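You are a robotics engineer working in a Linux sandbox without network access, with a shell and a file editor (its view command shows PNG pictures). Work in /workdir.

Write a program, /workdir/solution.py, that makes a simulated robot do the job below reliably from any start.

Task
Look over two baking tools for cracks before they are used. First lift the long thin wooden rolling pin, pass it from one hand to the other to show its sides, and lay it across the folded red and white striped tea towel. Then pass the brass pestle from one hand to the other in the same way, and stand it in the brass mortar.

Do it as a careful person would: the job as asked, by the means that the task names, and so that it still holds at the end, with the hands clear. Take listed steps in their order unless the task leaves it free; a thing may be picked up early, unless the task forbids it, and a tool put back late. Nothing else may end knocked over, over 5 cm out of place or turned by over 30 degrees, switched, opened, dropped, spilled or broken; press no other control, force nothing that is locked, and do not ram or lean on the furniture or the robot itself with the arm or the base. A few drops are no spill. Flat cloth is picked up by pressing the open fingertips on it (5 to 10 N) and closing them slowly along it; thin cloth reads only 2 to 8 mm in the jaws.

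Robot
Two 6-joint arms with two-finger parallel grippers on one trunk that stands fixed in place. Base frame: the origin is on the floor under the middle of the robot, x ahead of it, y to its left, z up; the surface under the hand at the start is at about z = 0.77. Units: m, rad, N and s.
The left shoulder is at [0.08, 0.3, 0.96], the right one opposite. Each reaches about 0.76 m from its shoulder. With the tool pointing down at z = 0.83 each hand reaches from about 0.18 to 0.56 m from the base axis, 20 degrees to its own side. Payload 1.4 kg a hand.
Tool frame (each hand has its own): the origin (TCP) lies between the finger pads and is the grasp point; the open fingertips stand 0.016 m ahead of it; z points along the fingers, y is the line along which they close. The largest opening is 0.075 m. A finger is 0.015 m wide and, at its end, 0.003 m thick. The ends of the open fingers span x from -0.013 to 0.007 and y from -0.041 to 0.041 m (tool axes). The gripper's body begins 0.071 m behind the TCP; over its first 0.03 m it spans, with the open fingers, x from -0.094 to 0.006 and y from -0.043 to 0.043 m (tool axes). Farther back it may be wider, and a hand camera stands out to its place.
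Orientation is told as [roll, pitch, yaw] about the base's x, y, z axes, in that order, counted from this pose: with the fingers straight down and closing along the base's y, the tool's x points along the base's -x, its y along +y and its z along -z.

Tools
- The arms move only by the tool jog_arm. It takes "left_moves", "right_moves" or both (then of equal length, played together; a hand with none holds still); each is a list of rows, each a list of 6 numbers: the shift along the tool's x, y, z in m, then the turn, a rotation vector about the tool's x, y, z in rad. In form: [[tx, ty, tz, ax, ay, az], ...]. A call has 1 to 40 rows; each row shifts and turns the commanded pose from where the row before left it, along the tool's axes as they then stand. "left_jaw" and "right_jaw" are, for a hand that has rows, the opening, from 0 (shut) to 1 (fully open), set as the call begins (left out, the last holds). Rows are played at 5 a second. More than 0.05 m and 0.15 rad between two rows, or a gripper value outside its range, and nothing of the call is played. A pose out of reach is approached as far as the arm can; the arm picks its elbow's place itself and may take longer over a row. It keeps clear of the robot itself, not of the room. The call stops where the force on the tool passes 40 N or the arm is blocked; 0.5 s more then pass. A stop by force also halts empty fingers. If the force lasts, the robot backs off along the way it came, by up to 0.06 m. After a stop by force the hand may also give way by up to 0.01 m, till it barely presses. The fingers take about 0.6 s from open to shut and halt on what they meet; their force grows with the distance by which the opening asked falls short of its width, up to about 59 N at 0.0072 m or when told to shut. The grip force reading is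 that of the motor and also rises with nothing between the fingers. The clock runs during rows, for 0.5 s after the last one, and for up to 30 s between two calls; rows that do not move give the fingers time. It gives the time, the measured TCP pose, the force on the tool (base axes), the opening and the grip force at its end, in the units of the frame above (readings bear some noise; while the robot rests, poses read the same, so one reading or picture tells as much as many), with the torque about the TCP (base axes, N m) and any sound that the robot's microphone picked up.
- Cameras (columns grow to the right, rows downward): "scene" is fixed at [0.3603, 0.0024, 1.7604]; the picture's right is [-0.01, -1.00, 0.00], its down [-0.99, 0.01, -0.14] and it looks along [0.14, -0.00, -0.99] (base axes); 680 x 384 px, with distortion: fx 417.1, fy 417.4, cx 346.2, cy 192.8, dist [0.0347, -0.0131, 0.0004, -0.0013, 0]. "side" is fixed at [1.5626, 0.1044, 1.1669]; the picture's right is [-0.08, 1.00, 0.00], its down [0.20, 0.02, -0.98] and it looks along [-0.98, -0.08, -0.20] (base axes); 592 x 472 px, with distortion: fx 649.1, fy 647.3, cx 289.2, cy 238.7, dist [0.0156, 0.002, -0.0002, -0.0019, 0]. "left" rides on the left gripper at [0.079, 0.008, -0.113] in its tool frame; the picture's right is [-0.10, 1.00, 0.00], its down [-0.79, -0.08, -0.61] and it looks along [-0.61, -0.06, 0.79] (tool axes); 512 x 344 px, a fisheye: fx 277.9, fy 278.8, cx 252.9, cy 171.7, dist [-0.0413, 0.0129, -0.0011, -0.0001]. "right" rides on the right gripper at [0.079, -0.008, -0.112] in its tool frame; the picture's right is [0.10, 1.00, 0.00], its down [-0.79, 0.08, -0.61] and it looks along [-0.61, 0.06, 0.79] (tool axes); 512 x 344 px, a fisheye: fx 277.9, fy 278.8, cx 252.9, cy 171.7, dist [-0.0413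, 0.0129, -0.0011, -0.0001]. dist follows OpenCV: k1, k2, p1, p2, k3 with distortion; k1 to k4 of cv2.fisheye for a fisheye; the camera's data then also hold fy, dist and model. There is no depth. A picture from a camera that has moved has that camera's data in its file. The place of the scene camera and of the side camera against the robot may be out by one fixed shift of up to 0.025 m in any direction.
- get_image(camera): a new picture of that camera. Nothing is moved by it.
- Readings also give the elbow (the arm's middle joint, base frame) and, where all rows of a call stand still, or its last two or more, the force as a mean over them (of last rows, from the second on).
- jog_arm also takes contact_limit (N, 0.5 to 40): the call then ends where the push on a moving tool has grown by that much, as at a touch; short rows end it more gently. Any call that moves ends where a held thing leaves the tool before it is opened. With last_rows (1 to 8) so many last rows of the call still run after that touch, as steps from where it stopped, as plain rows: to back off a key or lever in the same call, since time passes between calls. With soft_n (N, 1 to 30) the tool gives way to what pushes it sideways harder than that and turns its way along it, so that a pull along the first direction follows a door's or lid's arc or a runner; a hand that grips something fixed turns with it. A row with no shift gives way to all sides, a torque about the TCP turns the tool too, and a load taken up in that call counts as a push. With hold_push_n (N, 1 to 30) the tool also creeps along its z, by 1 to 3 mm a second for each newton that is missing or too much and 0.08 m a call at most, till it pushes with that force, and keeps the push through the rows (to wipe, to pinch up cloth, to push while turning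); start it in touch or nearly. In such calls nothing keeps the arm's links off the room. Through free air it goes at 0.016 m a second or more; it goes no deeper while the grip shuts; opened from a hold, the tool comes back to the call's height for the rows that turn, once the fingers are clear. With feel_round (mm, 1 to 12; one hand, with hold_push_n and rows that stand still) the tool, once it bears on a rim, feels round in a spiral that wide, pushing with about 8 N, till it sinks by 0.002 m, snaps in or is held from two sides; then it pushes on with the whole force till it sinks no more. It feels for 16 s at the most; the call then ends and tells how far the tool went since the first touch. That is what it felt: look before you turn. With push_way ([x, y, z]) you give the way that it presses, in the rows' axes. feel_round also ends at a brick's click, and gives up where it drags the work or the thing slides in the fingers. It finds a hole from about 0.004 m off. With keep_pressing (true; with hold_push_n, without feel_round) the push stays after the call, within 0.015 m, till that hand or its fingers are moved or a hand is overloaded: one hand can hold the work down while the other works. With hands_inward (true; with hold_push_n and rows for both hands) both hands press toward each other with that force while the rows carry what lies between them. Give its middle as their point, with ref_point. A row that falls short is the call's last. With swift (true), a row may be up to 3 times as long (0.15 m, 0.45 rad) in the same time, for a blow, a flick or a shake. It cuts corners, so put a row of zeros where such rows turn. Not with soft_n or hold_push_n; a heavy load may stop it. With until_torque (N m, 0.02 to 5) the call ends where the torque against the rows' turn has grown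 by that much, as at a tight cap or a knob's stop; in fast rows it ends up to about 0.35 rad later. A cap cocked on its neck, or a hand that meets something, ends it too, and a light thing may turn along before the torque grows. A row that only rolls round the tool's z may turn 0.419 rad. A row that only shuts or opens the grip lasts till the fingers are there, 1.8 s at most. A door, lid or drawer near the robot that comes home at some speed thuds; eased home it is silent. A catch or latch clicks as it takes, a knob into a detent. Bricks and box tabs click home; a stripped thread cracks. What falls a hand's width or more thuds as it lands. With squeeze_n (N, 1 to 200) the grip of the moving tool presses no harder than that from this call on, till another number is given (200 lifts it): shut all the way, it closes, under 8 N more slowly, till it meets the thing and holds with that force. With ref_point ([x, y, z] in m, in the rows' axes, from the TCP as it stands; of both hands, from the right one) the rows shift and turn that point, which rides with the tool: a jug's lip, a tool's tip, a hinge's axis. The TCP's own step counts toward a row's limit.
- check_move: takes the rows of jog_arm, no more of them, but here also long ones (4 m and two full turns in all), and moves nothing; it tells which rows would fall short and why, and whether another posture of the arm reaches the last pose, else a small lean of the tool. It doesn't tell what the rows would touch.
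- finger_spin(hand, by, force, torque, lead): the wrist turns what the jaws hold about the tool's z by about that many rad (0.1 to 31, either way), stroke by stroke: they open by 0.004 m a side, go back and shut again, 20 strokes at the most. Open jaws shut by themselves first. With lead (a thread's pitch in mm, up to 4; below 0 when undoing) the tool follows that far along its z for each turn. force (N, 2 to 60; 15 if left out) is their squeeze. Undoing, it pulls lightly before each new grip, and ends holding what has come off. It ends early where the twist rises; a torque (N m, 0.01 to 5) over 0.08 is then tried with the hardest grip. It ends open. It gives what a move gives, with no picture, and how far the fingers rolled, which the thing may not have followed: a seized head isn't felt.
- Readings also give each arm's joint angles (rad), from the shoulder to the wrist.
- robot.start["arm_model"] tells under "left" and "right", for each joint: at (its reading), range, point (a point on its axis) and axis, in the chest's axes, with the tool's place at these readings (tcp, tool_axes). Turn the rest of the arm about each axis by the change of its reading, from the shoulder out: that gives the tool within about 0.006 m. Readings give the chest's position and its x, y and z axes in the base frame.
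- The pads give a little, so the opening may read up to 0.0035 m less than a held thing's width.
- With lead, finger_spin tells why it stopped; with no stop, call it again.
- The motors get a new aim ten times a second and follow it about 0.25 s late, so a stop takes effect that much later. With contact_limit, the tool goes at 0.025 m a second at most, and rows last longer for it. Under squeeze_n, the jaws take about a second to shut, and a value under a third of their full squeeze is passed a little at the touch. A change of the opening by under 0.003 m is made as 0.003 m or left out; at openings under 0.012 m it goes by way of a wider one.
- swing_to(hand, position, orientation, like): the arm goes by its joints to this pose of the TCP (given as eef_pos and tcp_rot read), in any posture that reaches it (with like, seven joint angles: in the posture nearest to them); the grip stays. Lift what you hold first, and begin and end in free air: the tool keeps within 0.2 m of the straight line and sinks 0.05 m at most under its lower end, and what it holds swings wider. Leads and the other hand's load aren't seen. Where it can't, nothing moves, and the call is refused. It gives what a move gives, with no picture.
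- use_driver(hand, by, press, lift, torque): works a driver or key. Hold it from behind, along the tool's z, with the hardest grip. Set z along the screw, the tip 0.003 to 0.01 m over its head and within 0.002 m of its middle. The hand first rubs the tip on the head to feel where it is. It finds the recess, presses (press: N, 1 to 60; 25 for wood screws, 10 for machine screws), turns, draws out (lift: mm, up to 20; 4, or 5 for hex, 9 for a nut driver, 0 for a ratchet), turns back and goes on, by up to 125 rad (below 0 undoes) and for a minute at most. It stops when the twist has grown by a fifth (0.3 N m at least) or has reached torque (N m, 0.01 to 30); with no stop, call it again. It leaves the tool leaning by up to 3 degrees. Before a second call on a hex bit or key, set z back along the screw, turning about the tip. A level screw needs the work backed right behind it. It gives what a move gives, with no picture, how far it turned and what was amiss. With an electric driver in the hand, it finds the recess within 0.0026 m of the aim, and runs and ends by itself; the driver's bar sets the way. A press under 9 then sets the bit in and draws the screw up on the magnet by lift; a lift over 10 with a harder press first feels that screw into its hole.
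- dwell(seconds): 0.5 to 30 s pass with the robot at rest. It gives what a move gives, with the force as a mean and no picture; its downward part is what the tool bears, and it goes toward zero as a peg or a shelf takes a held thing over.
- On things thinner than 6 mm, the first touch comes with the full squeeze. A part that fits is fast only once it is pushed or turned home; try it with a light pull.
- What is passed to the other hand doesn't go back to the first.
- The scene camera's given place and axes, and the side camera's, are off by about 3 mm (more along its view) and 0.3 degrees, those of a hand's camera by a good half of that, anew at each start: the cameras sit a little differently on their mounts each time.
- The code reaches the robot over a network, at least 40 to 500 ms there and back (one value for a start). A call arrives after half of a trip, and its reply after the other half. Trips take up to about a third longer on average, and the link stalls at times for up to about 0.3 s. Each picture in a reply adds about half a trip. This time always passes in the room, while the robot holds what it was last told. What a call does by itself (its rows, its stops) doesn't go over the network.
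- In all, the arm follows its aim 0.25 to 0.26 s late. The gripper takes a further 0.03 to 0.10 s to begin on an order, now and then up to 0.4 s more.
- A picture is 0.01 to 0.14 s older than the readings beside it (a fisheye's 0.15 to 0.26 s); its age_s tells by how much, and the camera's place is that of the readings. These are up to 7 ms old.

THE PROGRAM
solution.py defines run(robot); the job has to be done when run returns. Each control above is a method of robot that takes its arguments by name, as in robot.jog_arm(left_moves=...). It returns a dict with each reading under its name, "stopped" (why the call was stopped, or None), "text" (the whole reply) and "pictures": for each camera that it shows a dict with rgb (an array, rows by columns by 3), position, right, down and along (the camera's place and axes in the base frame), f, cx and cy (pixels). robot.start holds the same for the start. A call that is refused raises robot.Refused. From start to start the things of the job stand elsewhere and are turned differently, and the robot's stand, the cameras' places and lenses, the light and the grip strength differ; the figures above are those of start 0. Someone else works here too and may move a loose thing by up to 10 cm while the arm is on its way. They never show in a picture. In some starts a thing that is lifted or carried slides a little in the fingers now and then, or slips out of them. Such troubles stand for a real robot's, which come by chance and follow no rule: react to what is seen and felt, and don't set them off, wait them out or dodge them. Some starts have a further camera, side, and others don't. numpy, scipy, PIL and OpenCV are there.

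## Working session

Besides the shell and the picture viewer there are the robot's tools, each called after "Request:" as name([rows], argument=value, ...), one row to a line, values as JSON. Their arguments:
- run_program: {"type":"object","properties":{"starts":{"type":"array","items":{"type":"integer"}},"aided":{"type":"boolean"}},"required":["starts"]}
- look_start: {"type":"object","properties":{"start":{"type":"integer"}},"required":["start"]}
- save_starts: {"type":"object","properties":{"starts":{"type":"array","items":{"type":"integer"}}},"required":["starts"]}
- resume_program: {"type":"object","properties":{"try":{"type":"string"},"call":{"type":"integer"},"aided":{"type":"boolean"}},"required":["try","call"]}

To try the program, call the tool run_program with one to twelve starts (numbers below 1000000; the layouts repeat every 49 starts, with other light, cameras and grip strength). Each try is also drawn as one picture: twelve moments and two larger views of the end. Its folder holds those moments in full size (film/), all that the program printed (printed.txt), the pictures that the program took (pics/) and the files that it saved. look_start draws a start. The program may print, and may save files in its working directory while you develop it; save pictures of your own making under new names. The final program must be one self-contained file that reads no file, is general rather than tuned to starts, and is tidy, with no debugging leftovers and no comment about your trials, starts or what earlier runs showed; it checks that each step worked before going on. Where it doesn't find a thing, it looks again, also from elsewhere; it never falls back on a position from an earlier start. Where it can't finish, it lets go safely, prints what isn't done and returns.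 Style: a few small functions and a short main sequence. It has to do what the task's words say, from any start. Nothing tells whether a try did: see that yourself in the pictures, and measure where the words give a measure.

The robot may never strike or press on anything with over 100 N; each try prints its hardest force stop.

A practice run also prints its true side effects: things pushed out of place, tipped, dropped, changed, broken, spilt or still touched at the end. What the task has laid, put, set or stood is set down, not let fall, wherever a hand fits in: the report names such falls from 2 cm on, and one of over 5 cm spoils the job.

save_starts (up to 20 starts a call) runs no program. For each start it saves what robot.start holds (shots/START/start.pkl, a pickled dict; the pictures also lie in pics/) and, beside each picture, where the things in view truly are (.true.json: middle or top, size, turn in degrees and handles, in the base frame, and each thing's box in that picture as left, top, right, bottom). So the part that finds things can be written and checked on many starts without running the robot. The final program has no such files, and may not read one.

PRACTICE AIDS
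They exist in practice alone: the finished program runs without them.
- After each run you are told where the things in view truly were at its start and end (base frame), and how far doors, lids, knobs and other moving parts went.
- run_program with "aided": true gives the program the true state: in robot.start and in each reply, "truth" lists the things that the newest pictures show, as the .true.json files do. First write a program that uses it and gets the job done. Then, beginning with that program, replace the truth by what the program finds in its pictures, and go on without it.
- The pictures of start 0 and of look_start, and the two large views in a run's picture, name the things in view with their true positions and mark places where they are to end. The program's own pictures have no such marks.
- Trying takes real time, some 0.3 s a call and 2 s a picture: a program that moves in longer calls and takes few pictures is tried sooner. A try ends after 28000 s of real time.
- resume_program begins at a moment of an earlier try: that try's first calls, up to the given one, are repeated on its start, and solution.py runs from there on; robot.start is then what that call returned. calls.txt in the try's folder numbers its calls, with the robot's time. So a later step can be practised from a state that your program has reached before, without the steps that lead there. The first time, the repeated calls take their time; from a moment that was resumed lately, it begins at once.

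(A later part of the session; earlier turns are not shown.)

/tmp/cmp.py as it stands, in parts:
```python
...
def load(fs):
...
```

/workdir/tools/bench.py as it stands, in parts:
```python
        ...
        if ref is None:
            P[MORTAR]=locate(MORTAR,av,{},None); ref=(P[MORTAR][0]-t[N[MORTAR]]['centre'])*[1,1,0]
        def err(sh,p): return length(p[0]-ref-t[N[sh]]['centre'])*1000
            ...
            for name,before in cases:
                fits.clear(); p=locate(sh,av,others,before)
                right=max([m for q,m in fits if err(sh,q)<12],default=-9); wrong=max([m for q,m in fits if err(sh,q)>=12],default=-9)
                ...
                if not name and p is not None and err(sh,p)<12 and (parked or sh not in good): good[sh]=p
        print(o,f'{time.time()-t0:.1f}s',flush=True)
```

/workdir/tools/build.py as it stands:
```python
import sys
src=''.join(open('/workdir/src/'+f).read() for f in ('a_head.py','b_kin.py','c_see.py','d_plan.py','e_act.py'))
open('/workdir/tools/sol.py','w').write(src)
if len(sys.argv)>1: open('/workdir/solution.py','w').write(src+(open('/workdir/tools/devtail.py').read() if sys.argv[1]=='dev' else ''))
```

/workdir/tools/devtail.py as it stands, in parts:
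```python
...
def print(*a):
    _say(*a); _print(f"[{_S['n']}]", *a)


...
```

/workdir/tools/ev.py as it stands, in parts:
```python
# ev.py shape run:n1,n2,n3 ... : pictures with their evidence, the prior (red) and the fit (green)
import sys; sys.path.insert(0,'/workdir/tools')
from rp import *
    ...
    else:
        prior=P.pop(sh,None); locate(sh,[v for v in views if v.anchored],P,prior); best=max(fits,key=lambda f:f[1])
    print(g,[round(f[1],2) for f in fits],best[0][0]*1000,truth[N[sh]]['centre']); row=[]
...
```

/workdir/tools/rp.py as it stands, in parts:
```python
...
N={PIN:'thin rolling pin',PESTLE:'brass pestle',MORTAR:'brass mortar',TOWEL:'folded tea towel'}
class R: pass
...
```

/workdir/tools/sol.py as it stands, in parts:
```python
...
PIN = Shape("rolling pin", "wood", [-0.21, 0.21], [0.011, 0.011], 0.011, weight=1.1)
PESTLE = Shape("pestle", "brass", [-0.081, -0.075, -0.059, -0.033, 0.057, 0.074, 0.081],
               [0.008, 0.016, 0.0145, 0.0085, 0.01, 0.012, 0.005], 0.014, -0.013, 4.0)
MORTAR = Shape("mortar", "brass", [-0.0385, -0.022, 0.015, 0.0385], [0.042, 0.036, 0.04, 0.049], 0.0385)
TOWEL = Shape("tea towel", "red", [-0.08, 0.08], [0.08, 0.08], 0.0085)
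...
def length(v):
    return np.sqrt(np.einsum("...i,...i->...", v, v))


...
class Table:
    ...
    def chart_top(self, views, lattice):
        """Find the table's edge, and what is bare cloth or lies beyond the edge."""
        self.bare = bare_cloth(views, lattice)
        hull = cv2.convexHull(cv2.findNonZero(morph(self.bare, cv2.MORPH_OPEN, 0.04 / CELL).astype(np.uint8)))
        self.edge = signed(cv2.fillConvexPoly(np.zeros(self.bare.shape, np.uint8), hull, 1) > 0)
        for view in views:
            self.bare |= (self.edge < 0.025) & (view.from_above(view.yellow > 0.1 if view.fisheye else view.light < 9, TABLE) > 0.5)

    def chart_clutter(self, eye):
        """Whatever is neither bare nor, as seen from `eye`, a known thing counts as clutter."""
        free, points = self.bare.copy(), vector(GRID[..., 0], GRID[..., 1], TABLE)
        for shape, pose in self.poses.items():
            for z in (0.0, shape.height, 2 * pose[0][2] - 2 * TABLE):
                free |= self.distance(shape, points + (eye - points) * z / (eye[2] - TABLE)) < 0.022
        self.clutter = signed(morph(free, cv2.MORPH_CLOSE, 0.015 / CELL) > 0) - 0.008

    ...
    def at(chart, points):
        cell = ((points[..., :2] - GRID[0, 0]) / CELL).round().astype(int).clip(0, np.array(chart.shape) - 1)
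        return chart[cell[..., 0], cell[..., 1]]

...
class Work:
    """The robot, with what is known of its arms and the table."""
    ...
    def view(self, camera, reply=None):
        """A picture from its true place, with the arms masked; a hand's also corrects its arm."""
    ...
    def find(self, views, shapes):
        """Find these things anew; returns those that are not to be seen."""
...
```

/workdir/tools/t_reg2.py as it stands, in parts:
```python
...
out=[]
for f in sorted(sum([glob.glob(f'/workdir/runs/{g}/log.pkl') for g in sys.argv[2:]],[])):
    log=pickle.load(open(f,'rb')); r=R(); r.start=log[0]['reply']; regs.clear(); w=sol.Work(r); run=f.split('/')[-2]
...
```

```bash
cd /workdir && export OMP_NUM_THREADS=1 && sed -i 's/locate(MORTAR,av,{},None)/locate(MORTAR,av,{},None,1.0)/; s/locate(sh,av,others,before)/locate(sh,av,others,before,1.0)/' tools/bench.py && sed -i 's/P,prior); best=max/P,prior,1.0); best=max/' tools/ev.py && cat > tools/t_first.py <<'E'
# t_first.py globs : the first survey of each logged run, from scratch
import sys,pickle,glob,time; sys.path.insert(0,'/workdir/tools')
from rp import *
import sol
for f in sorted(sum([glob.glob(f'/workdir/runs/{g}/log.pkl') for g in sys.argv[1:]],[])):
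    run=f.split('/')[-2]; log=pickle.load(open(f,'rb')); r=R(); r.start=log[0]['reply']; w=Work(r); views=[]; t={}
    for e in [e for e in log[1:] if e['kind']=='pic'][:3]:
        for a,q,g in zip(w.arms,e['joints'],e['gap']): a.joints,a.gap=q,g
        views.append(w.view(e['args']['camera'],e['reply'])); tt=e['reply'].get('truth') or []
        for x in (tt['things'] if isinstance(tt,dict) else tt): t[x['name']]=x
    views=[v for v in views if v.anchored][::-1]; t0=time.time()
    w.table.chart_top(views,w.lattice); miss=w.find(views,[TOWEL,MORTAR,PIN,PESTLE]); w.table.chart_clutter(views[0].place); P=w.table.poses
    ref=(P[MORTAR][0]-t[N[MORTAR]]['centre'])*[1,1,0]
    print(run,len(views),[s.name for s in miss],*[f"{s.name[:3]} e{length(P[s][0]-ref-t[N[s]]['centre'])*1000:.0f} edge{w.table.at(w.table.edge,P[s][0])*1000:.0f}" for s in P],f'{time.time()-t0:.1f}s',flush=True)
E
(python tools/t_first.py '01[678]*' > /tmp/a.txt & python tools/t_first.py '019*' > /tmp/b.txt; wait); cat /tmp/a.txt /tmp/b.txt
```

```text
016_start1006 3 [] tea e7 edge245 mor e1 edge345 rol e3 edge100 pes e2 edge198 4.1s
016_start1057 2 [] tea e7 edge272 mor e0 edge239 rol e0 edge49 pes e0 edge187 4.7s
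016_start1108 2 [] tea e5 edge226 mor e0 edge327 rol e1 edge69 pes e2 edge194 3.8s
016_start1159 3 [] tea e3 edge207 mor e1 edge318 rol e1 edge28 pes e1 edge191 4.5s
016_start1210 2 [] tea e4 edge269 mor e0 edge228 rol e2 edge44 pes e1 edge193 3.9s
016_start1261 3 [] tea e6 edge309 mor e0 edge316 rol e2 edge51 pes e2 edge191 5.2s
016_start1312 2 [] tea e7 edge311 mor e0 edge322 rol e1 edge101 pes e4 edge196 3.2s
016_start955 3 [] tea e5 edge360 mor e0 edge241 rol e2 edge35 pes e1 edge193 5.0s
017_start12 2 [] tea e4 edge255 mor e1 edge320 rol e1 edge39 pes e1 edge193 4.0s
017_start18 2 [] tea e6 edge225 mor e1 edge226 rol e1 edge194 pes e2 edge191 4.3s
018_start110 2 [] tea e3 edge246 mor e0 edge377 rol e2 edge34 pes e1 edge186 3.9s
018_start61 2 [] tea e1 edge256 mor e0 edge384 rol e3 edge39 pes e1 edge190 3.3s
019_start1471 2 [] tea e4 edge246 mor e0 edge376 rol e0 edge72 pes e2 edge194 4.0s
019_start1474 2 [] tea e5 edge203 mor e0 edge316 rol e1 edge157 pes e1 edge189 4.4s
019_start1476 2 [] tea e4 edge253 mor e1 edge320 rol e2 edge156 pes e2 edge193 3.8s
019_start1483 2 [] tea e3 edge292 mor e0 edge316 rol e4 edge30 pes e1 edge191 4.3s
019_start1484 2 [] tea e4 edge278 mor e0 edge313 rol e2 edge76 pes e3 edge189 4.1s
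019_start1485 2 [] tea e2 edge265 mor e1 edge311 rol e2 edge101 pes e3 edge198 3.6s
019_start1490 2 [] tea e5 edge295 mor e0 edge251 rol e1 edge58 pes e0 edge194 3.7s
019_start1491 3 [] tea e3 edge272 mor e1 edge162 rol e1 edge105 pes e1 edge195 4.6s
019_start1494 3 [] tea e13 edge354 mor e0 edge402 rol e2 edge35 pes e1 edge193 4.8s
019_start1495 3 [] tea e2 edge263 mor e0 edge228 rol e1 edge69 pes e1 edge193 4.9s
019_start1506 3 [] tea e5 edge316 mor e0 edge318 rol e1 edge51 pes e2 edge193 5.3s
019_start1518 3 [] tea e4 edge324 mor e0 edge272 rol e4 edge187 pes e1 edge188 4.0s
```

```bash
cd /workdir && export OMP_NUM_THREADS=1 && python tools/build.py dev
```

```text
(no output)
```

Request:
run_program(starts=[1518,1963,1983,1989,1991,1993,1995,1999,2000,2001,2002,2003], aided=true)

```text
start 1518: the program ran to its end; ended at 203 s after 79 calls; force stops 0; side effects: none; picture: runs/020_start1518/film.png
truly, at the start (base frame, m): thin rolling pin middle [0.558, -0.081, 0.781], turned -36.0 degrees; folded tea towel middle [0.507, -0.317, 0.778], turned 143.0 degrees; brass pestle middle [0.665, 0.028, 0.784], turned 45.0 degrees; brass mortar middle [0.741, -0.076, 0.808], turned 45.0 degrees; side stand middle [3.98, 1.533, 0.36], turned -45.0 degrees; paste bowl middle [0.53, -0.53, 0.795], turned 45.0 degrees; bean pot middle [0.686, -0.431, 0.8], turned 45.0 degrees; sponge middle [0.233, -0.587, 0.786]; red pepper middle [0.368, -0.642, 0.789], turned 50.0 degrees; red pepper middle [0.402, -0.676, 0.789], turned 47.0 degrees; small steel bowl middle [0.785, -0.332, 0.79], turned 45.0 degrees; enamel tray middle [0.375, -0.703, 0.78], turned 45.0 degrees; tea spoon middle [0.7, -0.573, 0.772], turned 45.0 degrees; red pepper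 middle [0.435, -0.711, 0.789], turned 47.0 degrees
truly, at the end (base frame, m): thin rolling pin middle [0.511, -0.321, 0.797], turned 67.0 degrees; folded tea towel middle [0.507, -0.317, 0.778], turned 143.0 degrees; brass pestle middle [0.74, -0.081, 0.865], turned -27.0 degrees; brass mortar middle [0.741, -0.076, 0.808], turned 45.0 degrees; side stand middle [3.98, 1.533, 0.36], turned -45.0 degrees; sponge middle [0.233, -0.587, 0.786]; red pepper middle [0.368, -0.642, 0.789], turned 50.0 degrees; paste bowl middle [0.53, -0.53, 0.795], turned 45.0 degrees; red pepper middle [0.402, -0.676, 0.789], turned 47.0 degrees; red pepper middle [0.314, -0.696, 0.789], turned 44.0 degrees; enamel tray middle [0.375, -0.703, 0.78], turned 45.0 degrees; red pepper middle [0.349, -0.728, 0.789], turned 44.0 degrees; red pepper middle [0.435, -0.711, 0.789], turned 47.0 degrees; red pepper middle [0.383, -0.762, 0.789], turned 39.0 degrees; bean pot middle [0.686, -0.431, 0.8], turned 45.0 degrees
calls 79 time 201.9 cpu 45

start 1963: the program ran to its end; ended at 216 s after 83 calls; force stops 0; side effects: none; picture: runs/020_start1963/film.png
truly, at the start (base frame, m): thin rolling pin middle [0.536, 0.03, 0.781], turned 45.0 degrees; folded tea towel middle [0.543, -0.157, 0.778], turned -130.0 degrees; brass pestle middle [0.701, 0.063, 0.784], turned 45.0 degrees; brass mortar middle [0.732, -0.117, 0.808], turned 63.0 degrees; side stand middle [4.015, 1.568, 0.36], turned -45.0 degrees; paste bowl middle [0.566, -0.495, 0.795], turned 45.0 degrees; sponge middle [0.269, -0.552, 0.786]; red pepper middle [0.403, -0.607, 0.789], turned 50.0 degrees; bean pot middle [0.721, -0.396, 0.8], turned 45.0 degrees; red pepper middle [0.437,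 -0.64, 0.789], turned 47.0 degrees; red pepper middle [0.349, -0.66, 0.789], turned 44.0 degrees; enamel tray middle [0.41, -0.668, 0.78], turned 45.0 degrees; red pepper middle [0.47, -0.675, 0.789], turned 47.0 degrees; red pepper middle [0.385, -0.693, 0.789], turned 44.0 degrees; tea spoon middle [0.735, -0.538, 0.772], turned 45.0 degrees; small steel bowl middle [0.82, -0.297, 0.79], turned 45.0 degrees
truly, at the end (base frame, m): thin rolling pin middle [0.541, -0.167, 0.797], turned 135.0 degrees; folded tea towel middle [0.543, -0.157, 0.778], turned -130.0 degrees; brass pestle middle [0.726, -0.122, 0.865], turned -45.0 degrees; brass mortar middle [0.732, -0.117, 0.808], turned 63.0 degrees; side stand middle [4.015, 1.568, 0.36], turned -45.0 degrees; sponge middle [0.269, -0.552, 0.786]; red pepper middle [0.403, -0.607, 0.789], turned 50.0 degrees; red pepper middle [0.349, -0.66, 0.789], turned 44.0 degrees; red pepper middle [0.437, -0.64, 0.789], turned 47.0 degrees; paste bowl middle [0.566, -0.495, 0.795], turned 45.0 degrees; enamel tray middle [0.41, -0.668, 0.78], turned 45.0 degrees; red pepper middle [0.385, -0.693, 0.789], turned 44.0 degrees; red pepper middle [0.47, -0.675, 0.789], turned 47.0 degrees; red pepper middle [0.419, -0.727, 0.789], turned 39.0 degrees
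calls 83 time 214.6 cpu 45

start 1983: the program ran to its end; ended at 196 s after 83 calls; force stops 0; side effects: none; picture: runs/020_start1983/film.png
truly, at the start (base frame, m): thin rolling pin middle [0.438, 0.057, 0.781], turned 47.0 degrees; folded tea towel middle [0.455, -0.269, 0.778], turned 157.0 degrees; brass pestle middle [0.665, 0.099, 0.784], turned 45.0 degrees; brass mortar middle [0.687, -0.105, 0.808], turned -83.0 degrees; side stand middle [3.98, 1.604, 0.36], turned -45.0 degrees; paste bowl middle [0.53, -0.46, 0.795], turned 45.0 degrees; sponge middle [0.233, -0.516, 0.786]; red pepper middle [0.368, -0.571, 0.789], turned 50.0 degrees; bean pot middle [0.686, -0.361, 0.8], turned 45.0 degrees; red pepper middle [0.402, -0.605, 0.789], turned 47.0 degrees; red pepper middle [0.314, -0.625, 0.789], turned 44.0 degrees; enamel tray middle [0.375, -0.632, 0.78], turned 45.0 degrees; red pepper middle [0.435, -0.64, 0.789], turned 47.0 degrees; red pepper middle [0.349, -0.658, 0.789], turned 44.0 degrees; tea spoon middle [0.7, -0.502, 0.772], turned 45.0 degrees; red pepper middle [0.383, -0.692, 0.789], turned 39.0 degrees
truly, at the end (base frame, m): thin rolling pin middle [0.444, -0.264, 0.797], turned -8.0 degrees; folded tea towel middle [0.455, -0.269, 0.778], turned 157.0 degrees; brass pestle middle [0.687, -0.106, 0.865], turned -31.0 degrees; brass mortar middle [0.687, -0.105, 0.808], turned -83.0 degrees; side stand middle [3.98, 1.604, 0.36], turned -45.0 degrees; sponge middle [0.233, -0.516, 0.786]; red pepper middle [0.368, -0.571, 0.789], turned 50.0 degrees; red pepper middle [0.314, -0.625, 0.789], turned 44.0 degrees; red pepper middle [0.402, -0.605, 0.789], turned 47.0 degrees; paste bowl middle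 [0.53, -0.46, 0.795], turned 45.0 degrees; enamel tray middle [0.375, -0.632, 0.78], turned 45.0 degrees; red pepper middle [0.349, -0.658, 0.789], turned 44.0 degrees; red pepper middle [0.435, -0.64, 0.789], turned 47.0 degrees; red pepper middle [0.383, -0.692, 0.789], turned 39.0 degrees; bean pot middle [0.686, -0.361, 0.8], turned 45.0 degrees
calls 83 time 195.0 cpu 47

start 1989: the program ran to its end; ended at 209 s after 80 calls; force stops 0; side effects: none; picture: runs/020_start1989/film.png
truly, at the start (base frame, m): thin rolling pin middle [0.491, 0.134, 0.781], turned 40.0 degrees; folded tea towel middle [0.453, -0.185, 0.778], turned 127.0 degrees; brass pestle middle [0.7, 0.134, 0.784], turned 45.0 degrees; brass mortar middle [0.657, -0.028, 0.808], turned -131.0 degrees; side stand middle [4.015, 1.639, 0.36], turned -45.0 degrees; paste bowl middle [0.566, -0.424, 0.795], turned 45.0 degrees; sponge middle [0.269, -0.481, 0.786]; red pepper middle [0.403, -0.536, 0.789], turned 50.0 degrees; red pepper middle [0.437, -0.57, 0.789], turned 47.0 degrees; red pepper middle [0.349, -0.59, 0.789], turned 44.0 degrees; enamel tray middle [0.41, -0.597, 0.78], turned 45.0 degrees; red pepper middle [0.47, -0.604, 0.789], turned 47.0 degrees; bean pot middle [0.721, -0.325, 0.8], turned 45.0 degrees; red pepper middle [0.385, -0.622, 0.789], turned 44.0 degrees; red pepper middle [0.419, -0.656, 0.789], turned 39.0 degrees; tea spoon middle [0.735, -0.467, 0.772], turned 45.0 degrees
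truly, at the end (base frame, m): thin rolling pin middle [0.451, -0.176, 0.797], turned 136.0 degrees; folded tea towel middle [0.453, -0.185, 0.778], turned 127.0 degrees; brass pestle middle [0.654, -0.027, 0.865], turned -2.0 degrees; brass mortar middle [0.657, -0.028, 0.808], turned -131.0 degrees; side stand middle [4.015, 1.639, 0.36], turned -45.0 degrees; sponge middle [0.269, -0.481, 0.786]; red pepper middle [0.403, -0.536, 0.789], turned 50.0 degrees; red pepper middle [0.349, -0.59, 0.789], turned 44.0 degrees; red pepper middle [0.437, -0.57, 0.789], turned 47.0 degrees; enamel tray middle [0.41, -0.597, 0.78], turned 45.0 degrees; red pepper middle [0.385, -0.622, 0.789], turned 44.0 degrees; paste bowl middle [0.566, -0.424, 0.795], turned 45.0 degrees; red pepper middle [0.47, -0.604, 0.789], turned 47.0 degrees; red pepper middle [0.419, -0.656, 0.789], turned 39.0 degrees
truly, parts that move: coffee mill crank turns from 0 (shut) to 360 (open) degrees: -0 at the start, -0 to -0 on the way, -0 at the end
calls 80 time 207.3 cpu 45

start 1991: the program ran to its end; ended at 192 s after 82 calls; force stops 0; side effects: none; picture: runs/020_start1991/film.png
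truly, at the start (base frame, m): thin rolling pin middle [0.427, 0.006, 0.781], turned -146.0 degrees; folded tea towel middle [0.547, -0.336, 0.778], turned -25.0 degrees; brass pestle middle [0.63, -0.007, 0.784], turned 45.0 degrees; brass mortar middle [0.705, -0.111, 0.808], turned 45.0 degrees; side stand middle [3.944, 1.498, 0.36], turned -45.0 degrees; paste bowl middle [0.495, -0.566, 0.795], turned 45.0 degrees; bean pot middle [0.651, -0.467, 0.8], turned 45.0 degrees; small steel bowl middle [0.75, -0.368, 0.79], turned 45.0 degrees; red pepper middle [0.332, -0.677, 0.789], turned 50.0 degrees; garlic clove middle [0.771, -0.146, 0.777], turned 125.0 degrees; red pepper middle [0.367, -0.711, 0.789], turned 47.0 degrees; tea spoon middle [0.665, -0.608, 0.772], turned 45.0 degrees
truly, at the end (base frame, m): thin rolling pin middle [0.53, -0.326, 0.797], turned 14.0 degrees; folded tea towel middle [0.547, -0.336, 0.778], turned -25.0 degrees; brass pestle middle [0.703, -0.114, 0.865], turned -28.0 degrees; brass mortar middle [0.705, -0.111, 0.808], turned 45.0 degrees; side stand middle [3.944, 1.498, 0.36], turned -45.0 degrees; sponge middle [0.198, -0.622, 0.786]; paste bowl middle [0.495, -0.566, 0.795], turned 45.0 degrees; red pepper middle [0.332, -0.677, 0.789], turned 50.0 degrees; red pepper middle [0.367, -0.711, 0.789], turned 47.0 degrees; red pepper middle [0.279, -0.731, 0.789], turned 44.0 degrees; enamel tray middle [0.339, -0.738, 0.78], turned 45.0 degrees; red pepper middle [0.4, -0.746, 0.789], turned 47.0 degrees; bean pot middle [0.651, -0.467, 0.8], turned 45.0 degrees; red pepper middle [0.314, -0.764, 0.789], turned 44.0 degrees; red pepper middle [0.348, -0.798, 0.789], turned 39.0 degrees
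calls 82 time 191.5 cpu 42

start 1993: the program ran to its end; ended at 368 s after 158 calls; force stops 0; side effects: none; picture: runs/020_start1993/film.png
truly, at the start (base frame, m): thin rolling pin middle [0.467, 0.054, 0.781], turned -125.0 degrees; folded tea towel middle [0.49, -0.319, 0.778], turned 31.0 degrees; brass pestle middle [0.63, -0.007, 0.784], turned 45.0 degrees; brass mortar middle [0.643, -0.232, 0.808], turned -122.0 degrees; side stand middle [3.944, 1.498, 0.36], turned -45.0 degrees; paste bowl middle [0.495, -0.566, 0.795], turned 45.0 degrees; bean pot middle [0.651, -0.467, 0.8], turned 45.0 degrees; small steel bowl middle [0.75, -0.368, 0.79], turned 45.0 degrees; sponge middle [0.198, -0.622, 0.786]; red pepper middle [0.332, -0.677, 0.789], turned 50.0 degrees; red pepper middle [0.367, -0.711, 0.789], turned 47.0 degrees; tea spoon middle [0.665, -0.608, 0.772], turned 45.0 degrees; garlic clove middle [0.771, -0.146, 0.777], turned 125.0 degrees
truly, at the end (base frame, m): thin rolling pin middle [0.483, -0.313, 0.797], turned 115.0 degrees; folded tea towel middle [0.49, -0.319, 0.778], turned 31.0 degrees; brass pestle middle [0.646, -0.233, 0.865], turned -34.0 degrees; brass mortar middle [0.643, -0.232, 0.808], turned -122.0 degrees; side stand middle [3.944, 1.498, 0.36], turned -45.0 degrees; sponge middle [0.198, -0.622, 0.786]; paste bowl middle [0.495, -0.566, 0.795], turned 45.0 degrees; red pepper middle [0.332, -0.677, 0.789], turned 50.0 degrees; red pepper middle [0.367, -0.711, 0.789], turned 47.0 degrees; red pepper middle [0.279, -0.731, 0.789], turned 44.0 degrees; enamel tray middle [0.339, -0.738, 0.78], turned 45.0 degrees; bean pot middle [0.651, -0.467, 0.8], turned 45.0 degrees; red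 pepper middle [0.4, -0.746, 0.789], turned 47.0 degrees; red pepper middle [0.314, -0.764, 0.789], turned 44.0 degrees; red pepper middle [0.348, -0.798, 0.789], turned 39.0 degrees
[26] Trouble: the right hand missed the rolling pin
[41] Trouble: the right hand missed the rolling pin
[86] Trouble: the left hand is held up
[99] Trouble: the left hand is held up
[112] Trouble: the left hand is held up
calls 158 time 366.5 cpu 85

start 1995: the program ran to its end; ended at 232 s after 83 calls; force stops 0; side effects: none; picture: runs/020_start1995/film.png
truly, at the start (base frame, m): thin rolling pin middle [0.458, 0.0, 0.781], turned 90.0 degrees; folded tea towel middle [0.631, -0.274, 0.778], turned -118.0 degrees; brass pestle middle [0.551, 0.14, 0.784], turned 90.0 degrees; brass mortar middle [0.756, 0.004, 0.808], turned 160.0 degrees; tea glass middle [0.69, 0.35, 0.813], turned 90.0 degrees; tea glass middle [0.67, 0.44, 0.813], turned 90.0 degrees; garlic clove middle [0.748, 0.211, 0.777], turned -150.0 degrees; garlic clove middle [0.748, 0.176, 0.777], turned -170.0 degrees; tea saucer middle [0.67, 0.56, 0.778], turned 124.0 degrees; garlic clove middle [0.749, 0.142, 0.777], turned 170.0 degrees; sponge middle [0.68, -0.6, 0.786]
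truly, at the end (base frame, m): thin rolling pin middle [0.626, -0.273, 0.797], turned -39.0 degrees; folded tea towel middle [0.631, -0.274, 0.778], turned -118.0 degrees; brass pestle middle [0.755, -0.001, 0.865], turned -59.0 degrees; brass mortar middle [0.756, 0.004, 0.808], turned 160.0 degrees; side stand middle [1.83, 3.548, 0.36], turned 0.0 degrees; tea glass middle [0.67, 0.44, 0.813], turned 90.0 degrees; tea glass middle [0.69, 0.35, 0.813], turned 90.0 degrees
truly, parts that move: coffee mill crank turns from 0 (shut) to 360 (open) degrees: -0 at the start, -0 to -0 on the way, -0 at the end
calls 83 time 229.1 cpu 48

start 1999: the program ran to its end; ended at 204 s after 82 calls; force stops 0; side effects: none; picture: runs/020_start1999/film.png
truly, at the start (base frame, m): thin rolling pin middle [0.4, 0.003, 0.781], turned 76.0 degrees; folded tea towel middle [0.51, -0.234, 0.778], turned 50.0 degrees; brass pestle middle [0.665, 0.099, 0.784], turned 45.0 degrees; brass mortar middle [0.677, -0.085, 0.808], turned -34.0 degrees; side stand middle [3.98, 1.604, 0.36], turned -45.0 degrees; paste bowl middle [0.53, -0.46, 0.795], turned 45.0 degrees; red pepper middle [0.368, -0.571, 0.789], turned 50.0 degrees; sponge middle [0.233, -0.516, 0.786]; bean pot middle [0.686, -0.361, 0.8], turned 45.0 degrees; red pepper middle [0.402, -0.605, 0.789], turned 47.0 degrees; red pepper middle [0.314, -0.625, 0.789], turned 44.0 degrees; enamel tray middle [0.375, -0.632, 0.78], turned 45.0 degrees; red pepper middle [0.435, -0.64, 0.789], turned 47.0 degrees; red pepper middle [0.349, -0.658, 0.789], turned 44.0 degrees; tea spoon middle [0.7, -0.502, 0.772], turned 45.0 degrees; red pepper middle [0.383, -0.692, 0.789], turned 39.0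 degrees
truly, at the end (base frame, m): thin rolling pin middle [0.511, -0.226, 0.797], turned -55.0 degrees; folded tea towel middle [0.51, -0.234, 0.778], turned 50.0 degrees; brass pestle middle [0.68, -0.084, 0.865], turned -62.0 degrees; brass mortar middle [0.677, -0.085, 0.808], turned -34.0 degrees; side stand middle [3.98, 1.604, 0.36], turned -45.0 degrees; sponge middle [0.233, -0.516, 0.786]; red pepper middle [0.368, -0.571, 0.789], turned 50.0 degrees; red pepper middle [0.314, -0.625, 0.789], turned 44.0 degrees; paste bowl middle [0.53, -0.46, 0.795], turned 45.0 degrees; red pepper middle [0.402, -0.605, 0.789], turned 47.0 degrees; enamel tray middle [0.375, -0.632, 0.78], turned 45.0 degrees; red pepper middle [0.349, -0.658, 0.789], turned 44.0 degrees; red pepper middle [0.435, -0.64, 0.789], turned 47.0 degrees; red pepper middle [0.383, -0.692, 0.789], turned 39.0 degrees; bean pot middle [0.686, -0.361, 0.8], turned 45.0 degrees
calls 82 time 202.9 cpu 48

start 2000: the program ran to its end; ended at 224 s after 97 calls; force stops 0; side effects: none; picture: runs/020_start2000/film.png
truly, at the start (base frame, m): thin rolling pin middle [0.541, -0.018, 0.781], turned 133.0 degrees; folded tea towel middle [0.47, -0.155, 0.778], turned 65.0 degrees; brass pestle middle [0.665, 0.099, 0.784], turned 45.0 degrees; brass mortar middle [0.741, -0.005, 0.808], turned 45.0 degrees; side stand middle [3.98, 1.604, 0.36], turned -45.0 degrees; paste bowl middle [0.53, -0.46, 0.795], turned 45.0 degrees; sponge middle [0.233, -0.516, 0.786]; red pepper middle [0.368, -0.571, 0.789], turned 50.0 degrees; bean pot middle [0.686, -0.361, 0.8], turned 45.0 degrees; red pepper middle [0.402, -0.605, 0.789], turned 47.0 degrees; red pepper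 middle [0.314, -0.625, 0.789], turned 44.0 degrees; enamel tray middle [0.375, -0.632, 0.78], turned 45.0 degrees; red pepper middle [0.435, -0.64, 0.789], turned 47.0 degrees; red pepper middle [0.349, -0.658, 0.789], turned 44.0 degrees; tea spoon middle [0.7, -0.502, 0.772], turned 45.0 degrees; red pepper middle [0.383, -0.692, 0.789], turned 39.0 degrees
truly, at the end (base frame, m): thin rolling pin middle [0.468, -0.156, 0.797], turned 147.0 degrees; folded tea towel middle [0.47, -0.155, 0.778], turned 65.0 degrees; brass pestle middle [0.737, -0.003, 0.865], turned -33.0 degrees; brass mortar middle [0.741, -0.005, 0.808], turned 45.0 degrees; side stand middle [3.98, 1.604, 0.36], turned -45.0 degrees; sponge middle [0.233, -0.516, 0.786]; red pepper middle [0.368, -0.571, 0.789], turned 50.0 degrees; red pepper middle [0.314, -0.625, 0.789], turned 44.0 degrees; red pepper middle [0.402, -0.605, 0.789], turned 47.0 degrees; paste bowl middle [0.53, -0.46, 0.795], turned 45.0 degrees; enamel tray middle [0.375, -0.632, 0.78], turned 45.0 degrees; red pepper middle [0.349, -0.658, 0.789], turned 44.0 degrees; red pepper middle [0.435, -0.64, 0.789], turned 47.0 degrees; red pepper middle [0.383, -0.692, 0.789], turned 39.0 degrees; bean pot middle [0.686, -0.361, 0.8], turned 45.0 degrees
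[15] Trouble: the rolling pin slipped out of the left hand
calls 97 time 222.7 cpu 49

start 2001: the program ran to its end; ended at 243 s after 82 calls; force stops 0; side effects: none; picture: runs/020_start2001/film.png
truly, at the start (base frame, m): thin rolling pin middle [0.397, 0.035, 0.781], turned 41.0 degrees; folded tea towel middle [0.496, -0.202, 0.778], turned -141.0 degrees; brass pestle middle [0.63, 0.063, 0.784], turned 45.0 degrees; brass mortar middle [0.688, -0.146, 0.808], turned 1.0 degrees; side stand middle [3.944, 1.568, 0.36], turned -45.0 degrees; paste bowl middle [0.495, -0.495, 0.795], turned 45.0 degrees; bean pot middle [0.651, -0.396, 0.8], turned 45.0 degrees; red pepper middle [0.332, -0.607, 0.789], turned 50.0 degrees; sponge middle [0.198, -0.552, 0.786]; red pepper middle [0.367, -0.64, 0.789], turned 47.0 degrees; small steel bowl middle [0.75, -0.297, 0.79], turned 45.0 degrees; tea spoon middle [0.665, -0.538, 0.772], turned 45.0 degrees; red pepper middle [0.4, -0.675, 0.789], turned 47.0 degrees; enamel tray middle [0.339, -0.668, 0.78], turned 45.0 degrees; red pepper middle [0.279, -0.66, 0.789], turned 44.0 degrees; garlic clove middle [0.771, -0.076, 0.777], turned 125.0 degrees
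truly, at the end (base frame, m): thin rolling pin middle [0.497, -0.197, 0.797], turned 114.0 degrees; folded tea towel middle [0.496, -0.202, 0.778], turned -141.0 degrees; brass pestle middle [0.687, -0.148, 0.865], turned -15.0 degrees; brass mortar middle [0.688, -0.146, 0.808], turned 1.0 degrees; side stand middle [3.944, 1.568, 0.36], turned -45.0 degrees; sponge middle [0.198, -0.552, 0.786]; red pepper middle [0.332, -0.607, 0.789], turned 50.0 degrees; paste bowl middle [0.495, -0.495, 0.795], turned 45.0 degrees; red pepper middle [0.367, -0.64, 0.789], turned 47.0 degrees; red pepper middle [0.279, -0.66, 0.789], turned 44.0 degrees; enamel tray middle [0.339, -0.668, 0.78], turned 45.0 degrees; red pepper middle [0.4, -0.675, 0.789], turned 47.0 degrees; red pepper middle [0.314, -0.693, 0.789], turned 44.0 degrees; red pepper middle [0.348, -0.727, 0.789], turned 39.0 degrees; bean pot middle [0.651, -0.396, 0.8], turned 45.0 degrees; tea spoon middle [0.665, -0.538, 0.772], turned 45.0 degrees
truly, parts that move: coffee mill crank turns from 0 (shut) to 360 (open) degrees: -0 at the start, -0 to -0 on the way, -0 at the end
calls 82 time 239.3 cpu 50

start 2002: the program ran to its end; ended at 210 s after 83 calls; force stops 0; side effects: none; picture: runs/020_start2002/film.png
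truly, at the start (base frame, m): thin rolling pin middle [0.482, 0.044, 0.781], turned 55.0 degrees; folded tea towel middle [0.56, -0.283, 0.778], turned 30.0 degrees; brass pestle middle [0.665, 0.028, 0.784], turned 45.0 degrees; brass mortar middle [0.741, -0.076, 0.808], turned 45.0 degrees; side stand middle [3.98, 1.533, 0.36], turned -45.0 degrees; paste bowl middle [0.53, -0.53, 0.795], turned 45.0 degrees; bean pot middle [0.686, -0.431, 0.8], turned 45.0 degrees; sponge middle [0.233, -0.587, 0.786]; red pepper middle [0.368, -0.642, 0.789], turned 50.0 degrees; red pepper middle [0.402, -0.676, 0.789], turned 47.0 degrees; small steel bowl middle [0.785, -0.332, 0.79], turned 45.0 degrees; red pepper middle [0.314, -0.696, 0.789], turned 44.0 degrees; enamel tray middle [0.375, -0.703, 0.78], turned 45.0 degrees; tea spoon middle [0.7, -0.573, 0.772], turned 45.0 degrees; red pepper middle [0.435, -0.711, 0.789], turned 47.0 degrees; red pepper middle [0.349, -0.728, 0.789], turned 44.0 degrees
truly, at the end (base frame, m): thin rolling pin middle [0.557, -0.276, 0.797], turned -71.0 degrees; folded tea towel middle [0.56, -0.283, 0.778], turned 30.0 degrees; brass pestle middle [0.739, -0.075, 0.865], turned -33.0 degrees; brass mortar middle [0.741, -0.076, 0.808], turned 45.0 degrees; side stand middle [3.98, 1.533, 0.36], turned -45.0 degrees; sponge middle [0.233, -0.587, 0.786]; red pepper middle [0.368, -0.642, 0.789], turned 50.0 degrees; paste bowl middle [0.53, -0.53, 0.795], turned 45.0 degrees; red pepper middle [0.402, -0.676, 0.789], turned 47.0 degrees; red pepper middle [0.314, -0.696, 0.789], turned 44.0 degrees; enamel tray middle [0.375, -0.703, 0.78], turned 45.0 degrees; red pepper middle [0.349, -0.728, 0.789], turned 44.0 degrees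; red pepper middle [0.435, -0.711, 0.789], turned 47.0 degrees; red pepper middle [0.383, -0.762, 0.789], turned 39.0 degrees; bean pot middle [0.686, -0.431, 0.8], turned 45.0 degrees
calls 83 time 208.4 cpu 47

start 2003: the program ran to its end; ended at 217 s after 84 calls; force stops 0; side effects: none; picture: runs/020_start2003/film.png
truly, at the start (base frame, m): thin rolling pin middle [0.458, 0.0, 0.781], turned 90.0 degrees; folded tea towel middle [0.608, -0.21, 0.778], turned -124.0 degrees; brass pestle middle [0.551, 0.14, 0.784], turned 90.0 degrees; brass mortar middle [0.677, 0.12, 0.808], turned 90.0 degrees; tea glass middle [0.69, 0.35, 0.813], turned 90.0 degrees; tea glass middle [0.67, 0.44, 0.813], turned 90.0 degrees; garlic clove middle [0.748, 0.211, 0.777], turned -150.0 degrees; garlic clove middle [0.748, 0.176, 0.777], turned -170.0 degrees; tea saucer middle [0.67, 0.56, 0.778], turned 124.0 degrees; garlic clove middle [0.749, 0.142, 0.777], turned 170.0 degrees; sponge middle [0.68, -0.6, 0.786]
truly, at the end (base frame, m): thin rolling pin middle [0.607, -0.211, 0.797], turned 53.0 degrees; folded tea towel middle [0.608, -0.21, 0.778], turned -124.0 degrees; brass pestle middle [0.683, 0.117, 0.865], turned -32.0 degrees; brass mortar middle [0.677, 0.12, 0.808], turned 90.0 degrees; side stand middle [1.83, 3.548, 0.36], turned 0.0 degrees; tea glass middle [0.67, 0.44, 0.813], turned 90.0 degrees; tea glass middle [0.69, 0.35, 0.813], turned 90.0 degrees; tea saucer middle [0.67, 0.56, 0.778], turned 124.0 degrees
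calls 84 time 214.8 cpu 49
```

```bash
cd /workdir && export OMP_NUM_THREADS=1 && grep -v "plan_route\|fit pes" runs/020_start1993/dev.txt | cut -c1-190 | sed -n '5,135p'
```

```text
[  5  12.1] register none
[  6  12.1] register [-0.8 -1.   0.3][ 0.4 -0.1  0.2]
[  7  12.1] find mor[ 655 -236  808] err[0.  0.  0.2] tilt0 | tea[ 498 -320  778]h30 s0.0 err[-4.9  2.7  0.5] tilt0 | rol[480  53 781]h55 s0.1 err[0.4 2.8 0.3] tilt0 | pes[643 -10 784]h-53 s
[  7  12.1] plan_take left 3.8
[  7  12.1] plan_goal right 14.3 st111 ln5.8 w1 off[-0.  0.  0.]
[  7  12.1] plan_take right 3.9
[  7  12.1] plan_goal left 34.2 st140 ln27.9 w-1 off[0. 0. 0.]
[  7  12.1] plan_take left 3.8
[  9  23.7] register none
[ 10  23.7] fit rol m0.54
[ 10  23.7] fit rol m0.54
[ 10  23.7] find rol[480  53 781]h55 s0.0 err[0.3 3.  0.3] tilt0
[ 10  23.7] check_place 0.3 rol[480  53 781]h55 s0.0 err[0.3 3.  0.3] tilt0
[ 10  23.7] plan_take left 3.1
[ 11  28.5] slide left miss[ 2.4  0.6 -0.2][-0.  -0.5 -0.6] F[-5.5  3.7 -0.9]
[ 15  35.9] slide left miss[-0.2 -1.   6.2][-0.1 -0.   0. ] F[-4.1  2.2 10.9]
[ 16  38.0] clasp left gap21.3 st3 ln17.4 w-1 off[2.4 0.  7.6] rol[490  46 787]h54 s0.1 err[ 5.8 -1.7  5.7] tilt4
[ 17  42.1] slide left miss[ 2.4 -0.7 -0.1][-0.  -0.3 -0.3] F[ 3.1 -0.7 -2.2]
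[ 17  42.1] plan_goal right 14.3 st111 ln5.8 w1 off[-0.  0.  0.]
[ 20  53.2] register none
[ 21  53.2] register [ 2.5 -0.9  0.5][-0.5  0.1 -0.5]
[ 22  53.2] find mor[ 655 -236  808] err[-0.8 -0.6 -0.4] tilt0
[ 22  53.2] fit rol m-0.43
[ 22  53.2] fit rol m-0.32
[ 22  53.2] check_grip left gap21.1 st-3 ln17.4 w1 off[2.4 0.  7.6] rol[ 437 -185  916]h-44 s16.2 err[-26.6  -2.   23.7] tilt28
[ 23  58.0] slide right miss[-0.8 -0.9 -2.2][-0.1  0.  -0.2] F[-3.3 -1.3 -0.2]
[ 24  60.2] slide right miss[-0.4  0.8  0.4][0.1 0.3 0.2] F[-3.5 -0.8 -0.7]
[ 26  64.2] Trouble: the right hand missed the rolling pin
[ 27  67.0] slide right miss[0.6 0.1 1.1][-0.1 -0.2 -0.1] F[3.7 0.2 0.2]
[ 29  71.0] register none
[ 30  71.0] register [-0.8 -0.4 -0.9][ 0.4 -0.1  0.3]
[ 31  71.0] find tea[ 498 -320  778]h30 s0.0 err[-4.9  2.7  0.5] tilt0
[ 31  71.0] fit rol m-0.36
[ 31  71.0] fit rol m-0.33
[ 31  71.0] check_grip left gap21.1 st-3 ln17.4 w1 off[2.4 0.  7.6] rol[ 434 -188  908]h-44 s16.3 err[-28.6  -4.5  16.2] tilt28
[ 31  71.0] plan_goal right 14.4 st112 ln7.9 w1 off[0. 0. 0.]
[ 34  82.6] register none
[ 35  82.6] register [ 1.7 -0.6 -0.5][-0.2  0.1 -0.5]
[ 36  82.6] find mor[ 656 -236  807] err[ 0.3 -0.3 -0.6] tilt0
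[ 36  82.6] fit rol m-0.52
[ 36  82.6] fit rol m-0.43
[ 36  82.6] check_grip left gap21.1 st-3 ln17.4 w1 off[2.4 0.  7.6] rol[ 505 -183  907]h-28 s20.2 err[-28.   -4.4  25.9] tilt31
[ 37  86.4] slide right miss[2.8 0.3 2.6][ 0.3 -0.8  0.1] F[-5.7  0.8 -0.6]
[ 39  90.3] slide right miss[2.  0.5 1.7][ 0.  -0.5  0. ] F[0.  0.  0.6]
[ 41  94.4] Trouble: the right hand missed the rolling pin
[ 42  97.0] slide right miss[ 1.5  0.3 -0.9][-0.2 -0.  -0.2] F[ 0.1  0.7 -2.3]
[ 44 100.9] register none
[ 45 100.9] register [-0.2 -0.6 -0.4][ 0.3 -0.3  0.3]
[ 46 100.9] find tea[ 498 -320  778]h30 s0.0 err[-4.9  2.7  0.5] tilt0
[ 46 100.9] fit rol m-0.24
[ 46 100.9] fit rol m-0.27
[ 46 100.9] check_grip left gap21.1 st-3 ln17.4 w1 off[2.4 0.  7.6] rol[ 504 -184  900]h-28 s20.2 err[-30.2  -6.4  16.7] tilt31
[ 46 100.9] plan_goal right 14.5 st110 ln5.9 w1 off[0. 0. 0.]
[ 49 113.8] register none
[ 50 113.8] register [ 0.9  0.  -0.3][-0.2  0.1 -0.3]
[ 51 113.8] find mor[ 656 -236  806] err[ 0.9 -0.6 -1.7] tilt0
[ 51 113.8] fit rol m0.77
[ 51 113.8] fit rol m0.70
[ 51 113.8] check_grip left gap21.1 st-4 ln19.2 w1 off[ 8.7 30.3 11.9] rol[ 505 -159  883]h-34 s18.8 err[-13.5   9.8  -4.3] tilt42
[ 52 119.2] slide right miss[1.4 0.3 1.4][-0.1 -0.2 -0.2] F[-4.6  0.3 -1.5]
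[ 54 123.2] slide right miss[ 1.7  0.9 -0.2][ 0.  -0.3  0.1] F[-3.8 -0.4 -0.7]
[ 55 125.0] clasp right gap20.7 st112 ln6.2 w1 off[-0.2  0.  -1.8] rol[ 505 -158  883]h-34 s18.9 err[-12.6  10.7  -2.9] tilt42
[ 57 129.6] slide left miss[ 0.9  0.8 -0. ][-0.  -0.2  0.1] F[-2.7  0.4 -2.1]
[ 58 134.3] plan_goal right 14.8 st112 ln6.2 w1 off[-0.2  0.  -1.8]
[ 61 148.4] register [-1.  -2.9 -0.3][-0.1  0.   0.3]
[ 62 148.4] register none
[ 63 148.4] fit rol m0.64
[ 63 148.4] fit rol m0.63
[ 63 148.4] check_grip right gap20.7 st96 ln5.9 w1 off[-0.1 -1.5 -0.8] rol[ 488 -298  885]h116 s0.5 err[-1.5 -1.1 -0.4] tilt75
[ 63 148.4] find tea[ 498 -320  778]h30 s0.0 err[-4.9  2.7  0.5] tilt0
[ 63 148.4] check_place 0.0 tea[ 498 -320  778]h30 s0.0 err[-4.9  2.7  0.5] tilt0
[ 63 148.4] plan_goal right 14.3 st96 ln6.2 w1 off[-0.1 -1.5 -0.8]
[ 66 156.4] register [-0.5 -1.2 -0.4][ 0.  -0.1  0.1]
[ 67 156.4] register none
[ 68 156.4] fit rol m0.63
[ 68 156.4] fit rol m0.63
[ 68 156.4] check_grip right gap20.7 st95 ln5.7 w1 off[-0.1 -1.7 -1.1] rol[ 498 -307  889]h115 s0.6 err[-1.8 -0.2 -0.1] tilt75
[ 68 156.4] find tea[ 498 -320  778]h30 s0.0 err[-4.9  2.7  0.5] tilt0
[ 68 156.4] check_place 0.0 tea[ 498 -320  778]h30 s0.0 err[-4.9  2.7  0.5] tilt0
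[ 68 156.4] plan_goal right 14.4 st95 ln6.2 w1 off[-0.1 -1.7 -1.1]
[ 68 156.4] slide right miss[ 1.7 -0.3  2.6][ 0.4 -0.5  0.1] F[-5.5 -0.7 -1. ]
[ 69 163.4] slide right miss[-1.4  1.7 -0.7][ 0.3 -0.  -0.2] F[0.2 1.  0.6]
[ 70 165.5] touch_down miss[-0.3  1.6 -2.2] F[-2.   0.4  1.5] right gap20.7 st95 ln6.2 w1 off[-0.1 -1.7 -1.1] rol[ 496 -316  796]h115 s0.1 err[-0.8  0.  -1.4] tilt75
[ 71 165.5] register none
[ 72 165.5] find tea[ 498 -320  778]h30 s0.0 err[-4.9  2.7  0.5] tilt0
[ 72 165.5] check_place 0.0 tea[ 498 -320  778]h30 s0.0 err[-4.9  2.7  0.5] tilt0
[ 74 171.6] slide right miss[2.3 1.4 0.9][ 0.1 -0.3  0.2] F[-0.9 -0.6 -2.3]
[ 77 180.2] register none
[ 78 180.2] register [-0.6  1.   1. ][ 0.3 -0.2  0.1]
[ 79 180.2] find mor[ 656 -236  807] err[ 0.3 -0.3 -1.1] tilt0 | tea[ 498 -320  778]h30 s0.0 err[-4.9  2.7  0.5] tilt0 | rol[ 494 -317  797]h115 s-0.1 err[-1.3  0.1 -0.4] tilt81 | pes[644 -1
[ 79 180.2] plan_take left 4.2
[ 79 180.2] plan_goal right 1.6 st35 ln-7.4 w1 off[-0.  0. -0.]
[ 79 180.2] plan_take right inf
[ 79 180.2] plan_goal left 23.0 st37 ln-1.7 w1 off[0. 0. 0.]
[ 79 180.2] plan_take left 4.2
[ 81 189.9] register none
[ 82 189.9] find pes[644 -10 783]h-53 s-0.0 err[ 1.5  0.5 -0.6] tilt91
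[ 82 189.9] check_place 0.5 pes[644 -10 783]h-53 s-0.0 err[ 1.5  0.5 -0.6] tilt91
[ 82 189.9] plan_take left 3.4
[ 82 189.9] slide left miss[ 0.2 -2.5  4.4][-0.1 -0.6  0.5] F[-6.9  3.5  0.8]
[ 86 199.8] Trouble: the left hand is held up
[ 87 202.8] slide left miss[ -4.3   1.2 -10.4][0.8 1.3 0.1] F[ 7.9 -3.3 -0.8]
[ 90 208.9] register none
[ 91 208.9] register [-0.8 -0.9  0.1][ 0.2 -0.1 -0.1]
[ 92 208.9] find mor[ 656 -236  807] err[ 0.3 -0.3 -0.9] tilt0 | tea[ 498 -320  778]h30 s0.0 err[-4.9  2.7  0.5] tilt0 | rol[ 494 -316  797]h115 s-0.2 err[-1.4  0.4 -0.2] tilt81 | pes[644 -1
[ 92 208.9] plan_take left 4.2
[ 92 208.9] plan_goal right 1.6 st35 ln-7.4 w1 off[0. 0. 0.]
[ 92 208.9] plan_take right inf
[ 92 208.9] plan_goal left 22.8 st37 ln-2.3 w1 off[0. 0. 0.]
[ 92 208.9] plan_take left 4.2
[ 94 218.7] register none
[ 95 218.7] find pes[645  -9 783]h-54 s-0.1 err[ 2.6  1.3 -0.9] tilt91
[ 95 218.7] check_place 1.3 pes[645  -9 783]h-54 s-0.1 err[ 2.6  1.3 -0.9] tilt91
[ 95 218.7] plan_take left 3.5
[ 95 218.7] slide left miss[ 1.3 -1.7  3.9][ 0.2 -0.7  1.1] F[-15.    6.1  -1.1]
[ 99 228.2] Trouble: the left hand is held up
[100 231.3] slide left miss[-4.7 -0.1 -8.4][0.6 1.5 0.2] F[ 7.3 -2.8 -0.2]
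[103 237.5] register none
[104 237.5] register [-0.5 -0.2 -0.1][ 0.1 -0.2 -0.1]
[105 237.5] find mor[ 656 -236  808] err[ 0.2 -0.2 -0.5] tilt0 | tea[ 498 -320  778]h30 s0.0 err[-4.9  2.7  0.5] tilt0 | rol[ 494 -316  797]h115 s-0.3 err[-1.4  0.3 -0.2] tilt81 | pes[645 -1
[105 237.5] plan_take left 4.3
[105 237.5] plan_goal right 1.6 st35 ln-7.4 w1 off[0. 0. 0.]
[105 237.5] plan_take right inf
[105 237.5] plan_goal left 22.7 st37 ln-1.9 w1 off[0. 0. 0.]
[105 237.5] plan_take left 4.3
[107 248.6] register none
[108 248.6] find pes[646 -11 783]h-53 s-0.1 err[ 1.4 -0.2 -1. ] tilt91
[108 248.6] check_place 0.6 pes[646 -11 783]h-53 s-0.1 err[ 1.4 -0.2 -1. ] tilt91
[108 248.6] plan_take left 3.5
[108 248.6] slide left miss[ 4.9 -2.1  2.8][-0.  -0.9  0.2] F[10.  -3.4  1.7]
[112 258.2] Trouble: the left hand is held up
```

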